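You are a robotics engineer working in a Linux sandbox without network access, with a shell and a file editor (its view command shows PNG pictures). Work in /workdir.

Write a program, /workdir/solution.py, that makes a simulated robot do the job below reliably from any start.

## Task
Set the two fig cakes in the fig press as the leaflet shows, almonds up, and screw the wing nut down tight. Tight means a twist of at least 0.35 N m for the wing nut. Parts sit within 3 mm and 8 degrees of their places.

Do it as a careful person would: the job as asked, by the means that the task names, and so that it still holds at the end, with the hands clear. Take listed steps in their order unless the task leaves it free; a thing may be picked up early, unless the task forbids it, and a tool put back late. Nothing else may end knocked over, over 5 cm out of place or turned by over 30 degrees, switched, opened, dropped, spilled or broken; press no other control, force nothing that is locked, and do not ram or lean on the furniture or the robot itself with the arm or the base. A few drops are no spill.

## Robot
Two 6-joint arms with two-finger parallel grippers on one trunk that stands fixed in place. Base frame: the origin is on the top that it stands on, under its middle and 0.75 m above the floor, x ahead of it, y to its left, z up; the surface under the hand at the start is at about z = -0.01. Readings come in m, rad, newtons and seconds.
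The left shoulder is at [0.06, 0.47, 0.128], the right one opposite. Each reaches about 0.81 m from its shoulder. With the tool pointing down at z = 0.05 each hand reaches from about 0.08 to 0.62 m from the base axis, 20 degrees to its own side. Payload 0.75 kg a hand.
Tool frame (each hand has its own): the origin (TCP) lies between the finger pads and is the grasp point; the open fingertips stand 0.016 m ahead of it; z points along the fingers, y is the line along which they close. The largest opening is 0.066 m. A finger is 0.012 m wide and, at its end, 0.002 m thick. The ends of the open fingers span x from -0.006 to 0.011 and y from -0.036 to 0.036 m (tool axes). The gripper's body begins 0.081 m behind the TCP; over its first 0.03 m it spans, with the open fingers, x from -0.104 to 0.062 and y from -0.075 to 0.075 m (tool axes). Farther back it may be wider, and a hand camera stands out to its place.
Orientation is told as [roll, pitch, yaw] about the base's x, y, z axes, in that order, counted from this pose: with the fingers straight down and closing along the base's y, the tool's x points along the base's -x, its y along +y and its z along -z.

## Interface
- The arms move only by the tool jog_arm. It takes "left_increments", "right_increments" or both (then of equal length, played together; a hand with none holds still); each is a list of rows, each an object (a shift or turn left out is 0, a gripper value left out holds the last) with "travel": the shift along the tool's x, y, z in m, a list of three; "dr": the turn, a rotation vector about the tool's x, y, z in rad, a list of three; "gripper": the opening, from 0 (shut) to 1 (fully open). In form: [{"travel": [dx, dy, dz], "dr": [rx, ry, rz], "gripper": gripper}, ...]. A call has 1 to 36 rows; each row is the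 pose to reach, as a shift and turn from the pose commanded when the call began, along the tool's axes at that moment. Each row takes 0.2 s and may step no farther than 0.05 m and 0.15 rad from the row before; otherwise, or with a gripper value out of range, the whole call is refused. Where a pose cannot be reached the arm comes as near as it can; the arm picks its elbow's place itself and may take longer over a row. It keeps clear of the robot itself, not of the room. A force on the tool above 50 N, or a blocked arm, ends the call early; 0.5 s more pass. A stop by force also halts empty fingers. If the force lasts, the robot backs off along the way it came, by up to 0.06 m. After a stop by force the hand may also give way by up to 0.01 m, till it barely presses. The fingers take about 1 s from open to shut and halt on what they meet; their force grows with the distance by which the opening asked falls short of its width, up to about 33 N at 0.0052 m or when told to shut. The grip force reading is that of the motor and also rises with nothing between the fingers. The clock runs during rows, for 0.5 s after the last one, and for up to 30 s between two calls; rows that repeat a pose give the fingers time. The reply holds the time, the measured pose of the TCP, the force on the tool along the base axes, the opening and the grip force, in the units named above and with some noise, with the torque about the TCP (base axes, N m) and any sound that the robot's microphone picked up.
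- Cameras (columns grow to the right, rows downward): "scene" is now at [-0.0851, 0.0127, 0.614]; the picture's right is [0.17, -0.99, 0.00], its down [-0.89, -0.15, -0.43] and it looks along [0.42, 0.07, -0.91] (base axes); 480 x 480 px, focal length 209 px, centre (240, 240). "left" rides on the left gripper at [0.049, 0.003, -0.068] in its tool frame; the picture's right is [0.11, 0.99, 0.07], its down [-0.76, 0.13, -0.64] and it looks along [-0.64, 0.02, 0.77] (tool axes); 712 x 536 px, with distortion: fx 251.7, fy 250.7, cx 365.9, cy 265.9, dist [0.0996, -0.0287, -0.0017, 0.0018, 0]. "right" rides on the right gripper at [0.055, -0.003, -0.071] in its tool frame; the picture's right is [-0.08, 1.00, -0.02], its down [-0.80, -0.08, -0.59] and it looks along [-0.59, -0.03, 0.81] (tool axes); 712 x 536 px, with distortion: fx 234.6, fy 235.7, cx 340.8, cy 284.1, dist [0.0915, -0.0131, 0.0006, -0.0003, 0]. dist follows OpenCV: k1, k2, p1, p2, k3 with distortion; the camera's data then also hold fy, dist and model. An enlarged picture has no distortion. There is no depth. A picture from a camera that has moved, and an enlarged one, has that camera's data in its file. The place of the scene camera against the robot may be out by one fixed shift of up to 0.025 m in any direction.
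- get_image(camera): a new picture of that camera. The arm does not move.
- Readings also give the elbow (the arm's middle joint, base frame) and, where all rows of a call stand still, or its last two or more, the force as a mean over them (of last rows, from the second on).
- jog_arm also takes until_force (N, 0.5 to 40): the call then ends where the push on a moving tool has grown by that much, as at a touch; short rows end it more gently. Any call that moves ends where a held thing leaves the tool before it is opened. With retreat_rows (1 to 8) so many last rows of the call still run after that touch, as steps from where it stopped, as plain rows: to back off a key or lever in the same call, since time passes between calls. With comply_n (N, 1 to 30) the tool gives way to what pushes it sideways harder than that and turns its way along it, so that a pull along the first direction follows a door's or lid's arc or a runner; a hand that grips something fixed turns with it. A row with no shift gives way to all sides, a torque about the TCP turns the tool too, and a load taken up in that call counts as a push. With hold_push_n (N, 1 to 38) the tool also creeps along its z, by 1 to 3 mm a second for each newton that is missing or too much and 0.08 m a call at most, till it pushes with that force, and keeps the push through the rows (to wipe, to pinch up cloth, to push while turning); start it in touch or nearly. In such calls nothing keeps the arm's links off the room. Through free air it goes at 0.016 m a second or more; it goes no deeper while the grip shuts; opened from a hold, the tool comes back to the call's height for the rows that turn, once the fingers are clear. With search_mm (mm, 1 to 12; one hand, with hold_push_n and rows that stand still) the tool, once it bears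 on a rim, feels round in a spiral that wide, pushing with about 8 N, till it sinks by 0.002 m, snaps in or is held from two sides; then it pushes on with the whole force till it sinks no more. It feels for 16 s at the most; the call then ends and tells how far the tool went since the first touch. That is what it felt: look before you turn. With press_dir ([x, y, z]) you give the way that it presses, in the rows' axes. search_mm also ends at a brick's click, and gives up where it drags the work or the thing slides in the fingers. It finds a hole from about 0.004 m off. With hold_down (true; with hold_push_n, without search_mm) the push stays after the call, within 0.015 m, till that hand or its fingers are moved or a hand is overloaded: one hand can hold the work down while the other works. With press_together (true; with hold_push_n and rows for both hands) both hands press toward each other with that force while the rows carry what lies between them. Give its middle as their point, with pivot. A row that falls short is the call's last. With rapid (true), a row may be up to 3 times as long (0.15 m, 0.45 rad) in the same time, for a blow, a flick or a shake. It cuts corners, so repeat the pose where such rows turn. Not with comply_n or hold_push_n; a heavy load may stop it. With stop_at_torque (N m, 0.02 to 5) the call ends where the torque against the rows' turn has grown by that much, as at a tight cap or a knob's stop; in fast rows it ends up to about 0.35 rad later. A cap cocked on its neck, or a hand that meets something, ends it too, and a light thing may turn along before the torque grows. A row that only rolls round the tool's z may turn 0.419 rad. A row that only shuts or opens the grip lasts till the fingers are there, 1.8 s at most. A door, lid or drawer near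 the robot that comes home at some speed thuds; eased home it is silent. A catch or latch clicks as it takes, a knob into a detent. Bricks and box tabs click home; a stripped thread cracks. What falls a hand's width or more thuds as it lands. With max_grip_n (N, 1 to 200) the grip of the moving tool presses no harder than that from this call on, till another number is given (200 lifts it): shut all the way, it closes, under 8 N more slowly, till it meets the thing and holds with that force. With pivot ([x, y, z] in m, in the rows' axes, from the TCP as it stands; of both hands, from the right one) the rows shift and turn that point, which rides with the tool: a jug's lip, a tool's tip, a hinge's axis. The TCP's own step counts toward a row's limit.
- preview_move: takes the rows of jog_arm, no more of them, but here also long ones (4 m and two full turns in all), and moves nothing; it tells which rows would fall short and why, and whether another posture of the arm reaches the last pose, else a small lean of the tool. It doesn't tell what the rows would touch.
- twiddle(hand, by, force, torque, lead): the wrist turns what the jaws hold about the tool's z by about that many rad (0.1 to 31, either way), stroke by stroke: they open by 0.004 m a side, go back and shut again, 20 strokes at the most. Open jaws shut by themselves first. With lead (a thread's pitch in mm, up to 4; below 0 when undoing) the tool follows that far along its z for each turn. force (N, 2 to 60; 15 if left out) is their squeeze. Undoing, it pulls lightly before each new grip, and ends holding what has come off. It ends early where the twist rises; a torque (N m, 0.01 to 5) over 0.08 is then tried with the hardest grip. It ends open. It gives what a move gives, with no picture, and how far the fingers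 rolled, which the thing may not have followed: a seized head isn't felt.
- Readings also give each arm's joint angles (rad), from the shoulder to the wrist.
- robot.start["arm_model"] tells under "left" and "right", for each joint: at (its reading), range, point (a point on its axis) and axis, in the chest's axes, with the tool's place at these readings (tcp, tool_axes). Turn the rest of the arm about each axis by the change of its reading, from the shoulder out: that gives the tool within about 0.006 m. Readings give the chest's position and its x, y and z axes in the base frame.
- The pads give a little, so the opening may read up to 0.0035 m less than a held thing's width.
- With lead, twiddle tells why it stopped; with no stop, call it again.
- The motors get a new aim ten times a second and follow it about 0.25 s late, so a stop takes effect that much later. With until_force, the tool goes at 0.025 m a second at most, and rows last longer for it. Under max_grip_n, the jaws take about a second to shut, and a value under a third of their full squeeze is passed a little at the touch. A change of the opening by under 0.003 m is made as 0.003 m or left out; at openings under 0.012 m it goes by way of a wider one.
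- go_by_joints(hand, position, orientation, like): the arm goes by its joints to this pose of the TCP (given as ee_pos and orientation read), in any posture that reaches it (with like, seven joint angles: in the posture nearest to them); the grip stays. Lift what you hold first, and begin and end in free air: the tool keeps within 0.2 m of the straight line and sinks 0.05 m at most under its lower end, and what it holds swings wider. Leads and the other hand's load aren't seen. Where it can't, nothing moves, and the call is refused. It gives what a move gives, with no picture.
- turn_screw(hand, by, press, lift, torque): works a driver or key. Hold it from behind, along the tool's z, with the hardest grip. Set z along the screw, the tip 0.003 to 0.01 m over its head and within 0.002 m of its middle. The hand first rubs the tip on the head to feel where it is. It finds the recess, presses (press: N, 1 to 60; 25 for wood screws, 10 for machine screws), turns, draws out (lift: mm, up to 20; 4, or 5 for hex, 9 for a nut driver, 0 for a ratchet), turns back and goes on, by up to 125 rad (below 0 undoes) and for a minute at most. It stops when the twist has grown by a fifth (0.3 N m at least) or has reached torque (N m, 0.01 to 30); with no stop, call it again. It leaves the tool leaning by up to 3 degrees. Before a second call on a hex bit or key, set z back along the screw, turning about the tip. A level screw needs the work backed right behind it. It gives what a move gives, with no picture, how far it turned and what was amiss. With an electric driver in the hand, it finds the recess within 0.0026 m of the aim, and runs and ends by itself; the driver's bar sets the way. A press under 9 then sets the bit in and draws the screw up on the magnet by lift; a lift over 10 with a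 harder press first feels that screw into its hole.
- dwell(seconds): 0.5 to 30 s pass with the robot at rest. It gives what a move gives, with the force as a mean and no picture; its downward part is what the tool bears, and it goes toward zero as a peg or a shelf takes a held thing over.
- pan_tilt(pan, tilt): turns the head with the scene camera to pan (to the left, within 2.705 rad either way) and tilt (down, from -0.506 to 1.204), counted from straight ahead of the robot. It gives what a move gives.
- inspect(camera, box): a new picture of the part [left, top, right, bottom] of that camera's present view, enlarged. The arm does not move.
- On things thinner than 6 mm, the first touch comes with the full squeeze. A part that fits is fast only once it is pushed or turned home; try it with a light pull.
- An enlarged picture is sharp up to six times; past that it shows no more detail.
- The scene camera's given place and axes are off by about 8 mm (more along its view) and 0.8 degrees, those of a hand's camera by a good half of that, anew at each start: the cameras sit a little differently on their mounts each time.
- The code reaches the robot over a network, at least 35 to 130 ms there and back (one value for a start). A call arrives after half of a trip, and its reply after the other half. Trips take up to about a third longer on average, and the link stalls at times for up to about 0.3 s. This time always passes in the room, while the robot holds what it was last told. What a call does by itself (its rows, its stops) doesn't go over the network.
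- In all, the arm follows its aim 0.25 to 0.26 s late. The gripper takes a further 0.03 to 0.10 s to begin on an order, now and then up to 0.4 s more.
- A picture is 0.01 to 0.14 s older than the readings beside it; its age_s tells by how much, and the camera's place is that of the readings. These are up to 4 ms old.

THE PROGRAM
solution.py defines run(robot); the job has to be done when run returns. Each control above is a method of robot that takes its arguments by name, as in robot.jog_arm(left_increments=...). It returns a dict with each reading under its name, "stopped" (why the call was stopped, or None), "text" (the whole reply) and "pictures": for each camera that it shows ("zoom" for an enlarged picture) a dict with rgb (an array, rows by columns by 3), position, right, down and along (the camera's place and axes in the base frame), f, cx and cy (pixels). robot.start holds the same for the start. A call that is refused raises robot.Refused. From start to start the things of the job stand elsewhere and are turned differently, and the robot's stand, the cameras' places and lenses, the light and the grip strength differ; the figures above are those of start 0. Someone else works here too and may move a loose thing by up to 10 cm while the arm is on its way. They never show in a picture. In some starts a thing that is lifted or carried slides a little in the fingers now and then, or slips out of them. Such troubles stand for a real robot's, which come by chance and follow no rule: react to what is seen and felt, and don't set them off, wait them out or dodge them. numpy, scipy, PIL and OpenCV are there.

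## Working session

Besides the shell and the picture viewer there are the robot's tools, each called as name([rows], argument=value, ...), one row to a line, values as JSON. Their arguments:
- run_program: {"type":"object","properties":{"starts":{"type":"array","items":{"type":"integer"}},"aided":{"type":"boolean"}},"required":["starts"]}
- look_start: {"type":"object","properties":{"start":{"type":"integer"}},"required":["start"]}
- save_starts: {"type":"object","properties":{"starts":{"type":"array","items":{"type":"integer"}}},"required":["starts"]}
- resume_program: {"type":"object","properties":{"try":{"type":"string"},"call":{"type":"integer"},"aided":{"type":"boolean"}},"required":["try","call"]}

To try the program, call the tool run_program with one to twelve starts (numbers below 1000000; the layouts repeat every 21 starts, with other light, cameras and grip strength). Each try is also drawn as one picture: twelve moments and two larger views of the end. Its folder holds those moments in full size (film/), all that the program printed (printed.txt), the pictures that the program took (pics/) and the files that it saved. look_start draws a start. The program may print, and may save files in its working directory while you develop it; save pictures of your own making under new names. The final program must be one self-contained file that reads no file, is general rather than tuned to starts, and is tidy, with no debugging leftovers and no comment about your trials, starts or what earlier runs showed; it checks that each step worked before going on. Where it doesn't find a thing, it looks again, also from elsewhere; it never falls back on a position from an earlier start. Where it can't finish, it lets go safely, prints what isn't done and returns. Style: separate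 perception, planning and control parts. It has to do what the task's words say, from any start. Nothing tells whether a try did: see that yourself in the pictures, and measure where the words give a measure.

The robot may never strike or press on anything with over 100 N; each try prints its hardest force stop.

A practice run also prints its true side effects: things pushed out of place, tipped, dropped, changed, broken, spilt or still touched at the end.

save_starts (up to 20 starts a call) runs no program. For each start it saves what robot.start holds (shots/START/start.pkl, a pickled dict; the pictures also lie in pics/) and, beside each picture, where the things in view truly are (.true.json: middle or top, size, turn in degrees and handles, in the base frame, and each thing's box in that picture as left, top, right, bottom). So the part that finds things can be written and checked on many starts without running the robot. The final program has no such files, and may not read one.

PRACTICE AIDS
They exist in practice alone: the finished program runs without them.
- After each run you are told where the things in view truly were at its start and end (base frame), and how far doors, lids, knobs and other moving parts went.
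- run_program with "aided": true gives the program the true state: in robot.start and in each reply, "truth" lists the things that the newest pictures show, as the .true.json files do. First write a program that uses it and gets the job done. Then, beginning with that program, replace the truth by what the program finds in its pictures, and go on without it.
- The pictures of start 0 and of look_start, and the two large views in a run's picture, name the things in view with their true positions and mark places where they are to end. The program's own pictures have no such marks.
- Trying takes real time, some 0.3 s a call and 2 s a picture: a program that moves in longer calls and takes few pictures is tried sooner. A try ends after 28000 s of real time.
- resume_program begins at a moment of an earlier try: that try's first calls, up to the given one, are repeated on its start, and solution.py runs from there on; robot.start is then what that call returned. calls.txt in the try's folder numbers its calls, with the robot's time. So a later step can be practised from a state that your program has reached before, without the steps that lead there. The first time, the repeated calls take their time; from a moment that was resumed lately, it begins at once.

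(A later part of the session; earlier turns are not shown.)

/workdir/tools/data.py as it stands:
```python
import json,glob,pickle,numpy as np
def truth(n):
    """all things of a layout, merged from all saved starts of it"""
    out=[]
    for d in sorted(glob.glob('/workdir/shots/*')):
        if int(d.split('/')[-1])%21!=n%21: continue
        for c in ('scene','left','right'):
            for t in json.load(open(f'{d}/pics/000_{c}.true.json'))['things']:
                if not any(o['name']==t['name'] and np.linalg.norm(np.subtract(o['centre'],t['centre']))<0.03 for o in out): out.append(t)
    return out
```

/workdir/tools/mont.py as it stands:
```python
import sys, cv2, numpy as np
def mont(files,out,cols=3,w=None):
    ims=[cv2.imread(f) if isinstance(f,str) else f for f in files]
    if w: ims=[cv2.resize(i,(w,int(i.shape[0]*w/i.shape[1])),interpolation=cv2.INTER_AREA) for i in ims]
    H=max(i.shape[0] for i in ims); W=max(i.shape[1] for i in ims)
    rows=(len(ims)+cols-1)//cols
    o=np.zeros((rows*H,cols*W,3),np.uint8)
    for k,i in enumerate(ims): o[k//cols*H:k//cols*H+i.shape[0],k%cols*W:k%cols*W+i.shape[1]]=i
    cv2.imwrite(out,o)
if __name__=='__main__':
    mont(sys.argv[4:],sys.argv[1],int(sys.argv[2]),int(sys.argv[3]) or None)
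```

```bash
cd /workdir && cat tools/load.py tools/sub.py; cat tools/mock.py; grep -h "fit#.* cake" runs/015_start2/out.txt | cut -c1-100 | head -30
```

```text
"""exec the current sources + debug harness in this namespace"""
import glob
for f in sorted(glob.glob('/workdir/src/*.py')) + ['/workdir/exp/debug.py']:
    exec(compile(open(f).read(), f, 'exec'), globals())
def unlean(v):
    if v.rgb.ndim != 3: v.rgb = cv2.imdecode(v.rgb, 1)
    return v
def fits_of(run):
    fits, scene = dload('/workdir/runs/%s/fits.pkl' % run)
    return {f[0]: (f[1], [unlean(v) for v in f[2]], *f[3:]) for f in fits}, [(n, dict(p, rgb=cv2.imdecode(p['rgb'], 1))) for n, p in scene]
import json, os
def pic(f):
    d = json.load(open(f[:-4] + '.json')); d['rgb'] = cv2.imread(f)[..., ::-1]; return d
def calib_inputs(run):
    """scene view, tiles, and for each hand (angles, view) of the calibration, from a run's pictures"""
    n = int(run.split('start')[1]); P = sorted(glob.glob('/workdir/runs/%s/pics/*.png' % run), key=lambda f: int(os.path.basename(f).split('_')[0]))
    f = '/workdir/runs/%s/start.pkl' % run
    st = pickle.load(open(f if os.path.exists(f) else '/workdir/shots/%d/start.pkl' % n, 'rb'))
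    kin = {h: Kinematics(st['arm_model'][h], st['chest position']) for h in HANDS}
    first = [i for i, f in enumerate(P) if f.endswith('left.png')][1]
    tiles = [View(pic(f)) for f in P[:first] if 'zoom' in f]; whole = View(pic([f for f in P if 'scene' in f][1])); shots = []
    for h in HANDS:
        tool = pose(st[h + '_ee_pos'], Rotation.from_euler('xyz', st[h + '_orientation']).as_matrix() @ TOOL_DOWN)
        views = [View(pic(f)) for f in P if f.endswith(h + '.png')]; mount = inverse(tool) @ views[0].told
        shots += [(h, kin[h].solve(v.told @ inverse(mount)), v) for v in views[1:]]
    return kin, whole, tiles, shots
def sub(f,a,b,n=1):
    f=f if f.startswith('/') else '/workdir/'+f
    s=open(f).read(); assert s.count(a)>=1,(f,a); open(f,'w').write(s.replace(a,b) if n==0 else s.replace(a,b,n))
def between(f,a,b,new):
    f='/workdir/'+f; s=open(f).read(); i=s.index(a); j=s.index(b,i+1) if b else len(s); open(f,'w').write(s[:i]+new+s[j:])
"""dry run of planning and control: ideal robot, no pictures"""
import sys; sys.path[:0]=['/workdir/tools']
exec(open('/workdir/tools/load.py').read())
import data
N={'press base':'base','steel mould':'mould','fig cake':'cake','wooden follower':'follower','press bar':'bar','press spring':'spring','brass washer':'washer','wing nut':'nut'}
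def world_of(n):
    TT=data.truth(n); b=[t for t in TT if t['name']=='press base'][0]; w=World(b['foot_top_z'][0]); w.scale=b['size'][0]/.25
    for t in TT:
        k=N.get(t['name'],t['name']); F=pose(t['centre'][:2]+[t['foot_top_z'][0]],about(2,t['yaw']*DEG))
        if k not in SHAPES: continue
        th=Thing(k,SHAPES[k],F,w.scale)
        if k=='leaflet': th.scale=t['size'][0]/.42; th.frame=F@pose((0,-t['size'][1]/2,0))
        else: w.ground+=list(th.corners())
        if k=='fig board': th.scale=t['size'][0]/.17
        (w.press if k=='base' else w.loose if k in HOLDS else w.fixed).append(th)
    return w
class Mock:
    class Refused(Exception): pass
    def __init__(s,n):
        s.start=pickle.load(open(f'/workdir/shots/{n}/start.pkl','rb')); s.state={k:v for k,v in s.start.items() if k!='pictures'}; s.state['stopped']=None; s.calls=s.pics=0; s.turned=0
        s.cmd={h:pose(s.start[h+'_ee_pos'],Rotation.from_euler('xyz',s.start[h+'_orientation']).as_matrix()@TOOL_DOWN) for h in HANDS}
    def reply(s):
        s.calls+=1
        for h in HANDS:
            a=s.job.arms[h]; T=a.told.tool(a.wanted)
            s.state[h+'_ee_pos']=T[:3,3]; s.state[h+'_orientation']=Rotation.from_matrix(T[:3,:3]@TOOL_DOWN).as_euler('xyz')
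        return dict(s.state)
    def jog_arm(s,**k):
        for h in HANDS:
            rows=k.get(h+'_increments'); prev=np.eye(4)
            if not rows: continue
            assert len(rows)<=36
            for r in rows:
                T=pose(r.get('travel',(0,0,0)),turn(r.get('dr',(0,0,0)))); d=inverse(prev)@T; prev=T; v=turn_vector(d[:3,:3])
                if np.linalg.norm(d[:3,3])>0.05 or np.linalg.norm(v)>0.15: raise s.Refused('step %s %s'%(d[:3,3]/MM,v/DEG))
                if 'gripper' in r:
                    w=r['gripper']*OPENING
                    s.state[h+'_grip_width']=w if w>0 else s.meets
        if k.get('stop_at_torque',0)>0.12:
            s.turned+=1
            if s.turned>11:
                for h in HANDS: s.state[h+'_wrist_torque']=[0,0,1.0]
                return dict(s.reply(),stopped='torque')
        return s.reply()
    def go_by_joints(s,**k): return s.reply()
    def dwell(s,**k): return s.reply()
    def get_image(s,camera): s.pics+=1; return dict(s.reply(),pictures=s.start['pictures'])
def dry(n,extra=None):
    r=Mock(n); job=r.job=Job(r); G=globals(); out=[]; t0=time.process_time()
    G['fit']=lambda thing,*a,**k: replace(thing,quality=0.7)
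    def prepare():
        for a in job.arms.values(): job.park(a)
        job.world=world_of(n); c=job.cameras.calibration=Calibration({h:a.told for h,a in job.arms.items()},[job.cameras.picture('scene')])
        for h in HANDS: c.told_mounts[h]=c.mounts[h]=inverse(r.cmd[h])@job.cameras.picture(h).told
    job.prepare=prepare
    def close_up(arm,*a): r.pics+=1; arm.rest(); return job.cameras.on_hand(arm.hand)
    job.cameras.close_up=close_up; job.survey=lambda *a: [job.park(a) for a in job.arms.values()]
    take=job.take
    def take1(arm,thing,grasp): r.meets=grasp.width; out.append('%s:%s%.0f'%(thing.kind[:3],arm.hand[0],np.degrees(np.arccos(-grasp.frame[2,2])))); take(arm,thing,grasp)
    job.take=take1
    if extra: extra(job)
    try: job.work()
    except SystemError: pass
    print(n,*out,'calls',r.calls,'pics',r.pics,'cpu %.0f'%(time.process_time()-t0),flush=True)
if __name__=='__main__':
    for n in map(int,sys.argv[1:]):
        try: dry(n)
        except Exception: print(n,traceback.format_exc(-3))
 260   fit#21 cake q=0.56 d=[ 0.  -0.   0.3] r=[ 0.   0.  -0.2]
 260   fit#22 cake q=0.58 d=[ 0.  -0.   0.3] r=[ 0.1 -0.5 -0.2]
 263   fit#23 cake q=0.60 d=[0.1 0.2 0. ] r=[0. 0. 0.]
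 281    fit#24 cake q=0.66 d=[ 0.1 -0.3  0.2] r=[ 0.1 -0.8  0.6]
 281    fit#25 cake q=0.65 d=[ 0.1 -0.3  0.2] r=[ 0.1 -0.8  0.9]
 290    fit#27 cake q=0.66 d=[ 0. -0. -0.] r=[0.1 0.1 0.3]
 290    fit#28 cake q=0.66 d=[ 0. -0. -0.] r=[0.1 0.1 0.3]
 322   fit#29 cake q=0.61 d=[-1.5  0.2  1.6] r=[-0.5 -0.3 -0.4]
 329   fit#30 cake q=0.62 d=[0.3 0.  0.1] r=[ 0.   0.  -0.2]
 332   fit#31 cake q=0.64 d=[0.1 0.1 0. ] r=[0. 0. 0.]
 348    fit#32 cake q=0.65 d=[ 0.1 -0.3  0.7] r=[ 0.  -0.4  0. ]
 348    fit#33 cake q=0.65 d=[ 0.1 -0.3  0.7] r=[ 0.1 -0.4  0.1]
 357    fit#35 cake q=0.66 d=[ 0. -0.  0.] r=[-0.1  0.2 -0. ]
 357    fit#36 cake q=0.66 d=[ 0. -0.  0.] r=[-0.1  0.2 -0. ]
 383   fit#37 cake q=0.50 d=[0.3 0.6 1.8] r=[-1.   0.2 -0.1]
 383   fit#38 cake q=0.52 d=[0.2 0.6 1.8] r=[-1.4  0.8 -0.1]
```

```bash
cd /workdir && python3 tools/mont.py pics/m1.jpg 1 1100 runs/015_start2/f021.jpg runs/015_start2/f029.jpg $(ls runs/015_start8/f*.jpg | sed -n "$(grep -h 'fit#.* cake' runs/015_start8/out.txt | head -1 | sed 's/.*fit#\([0-9]*\).*/\1/')p")
```

```text
(no output)
```

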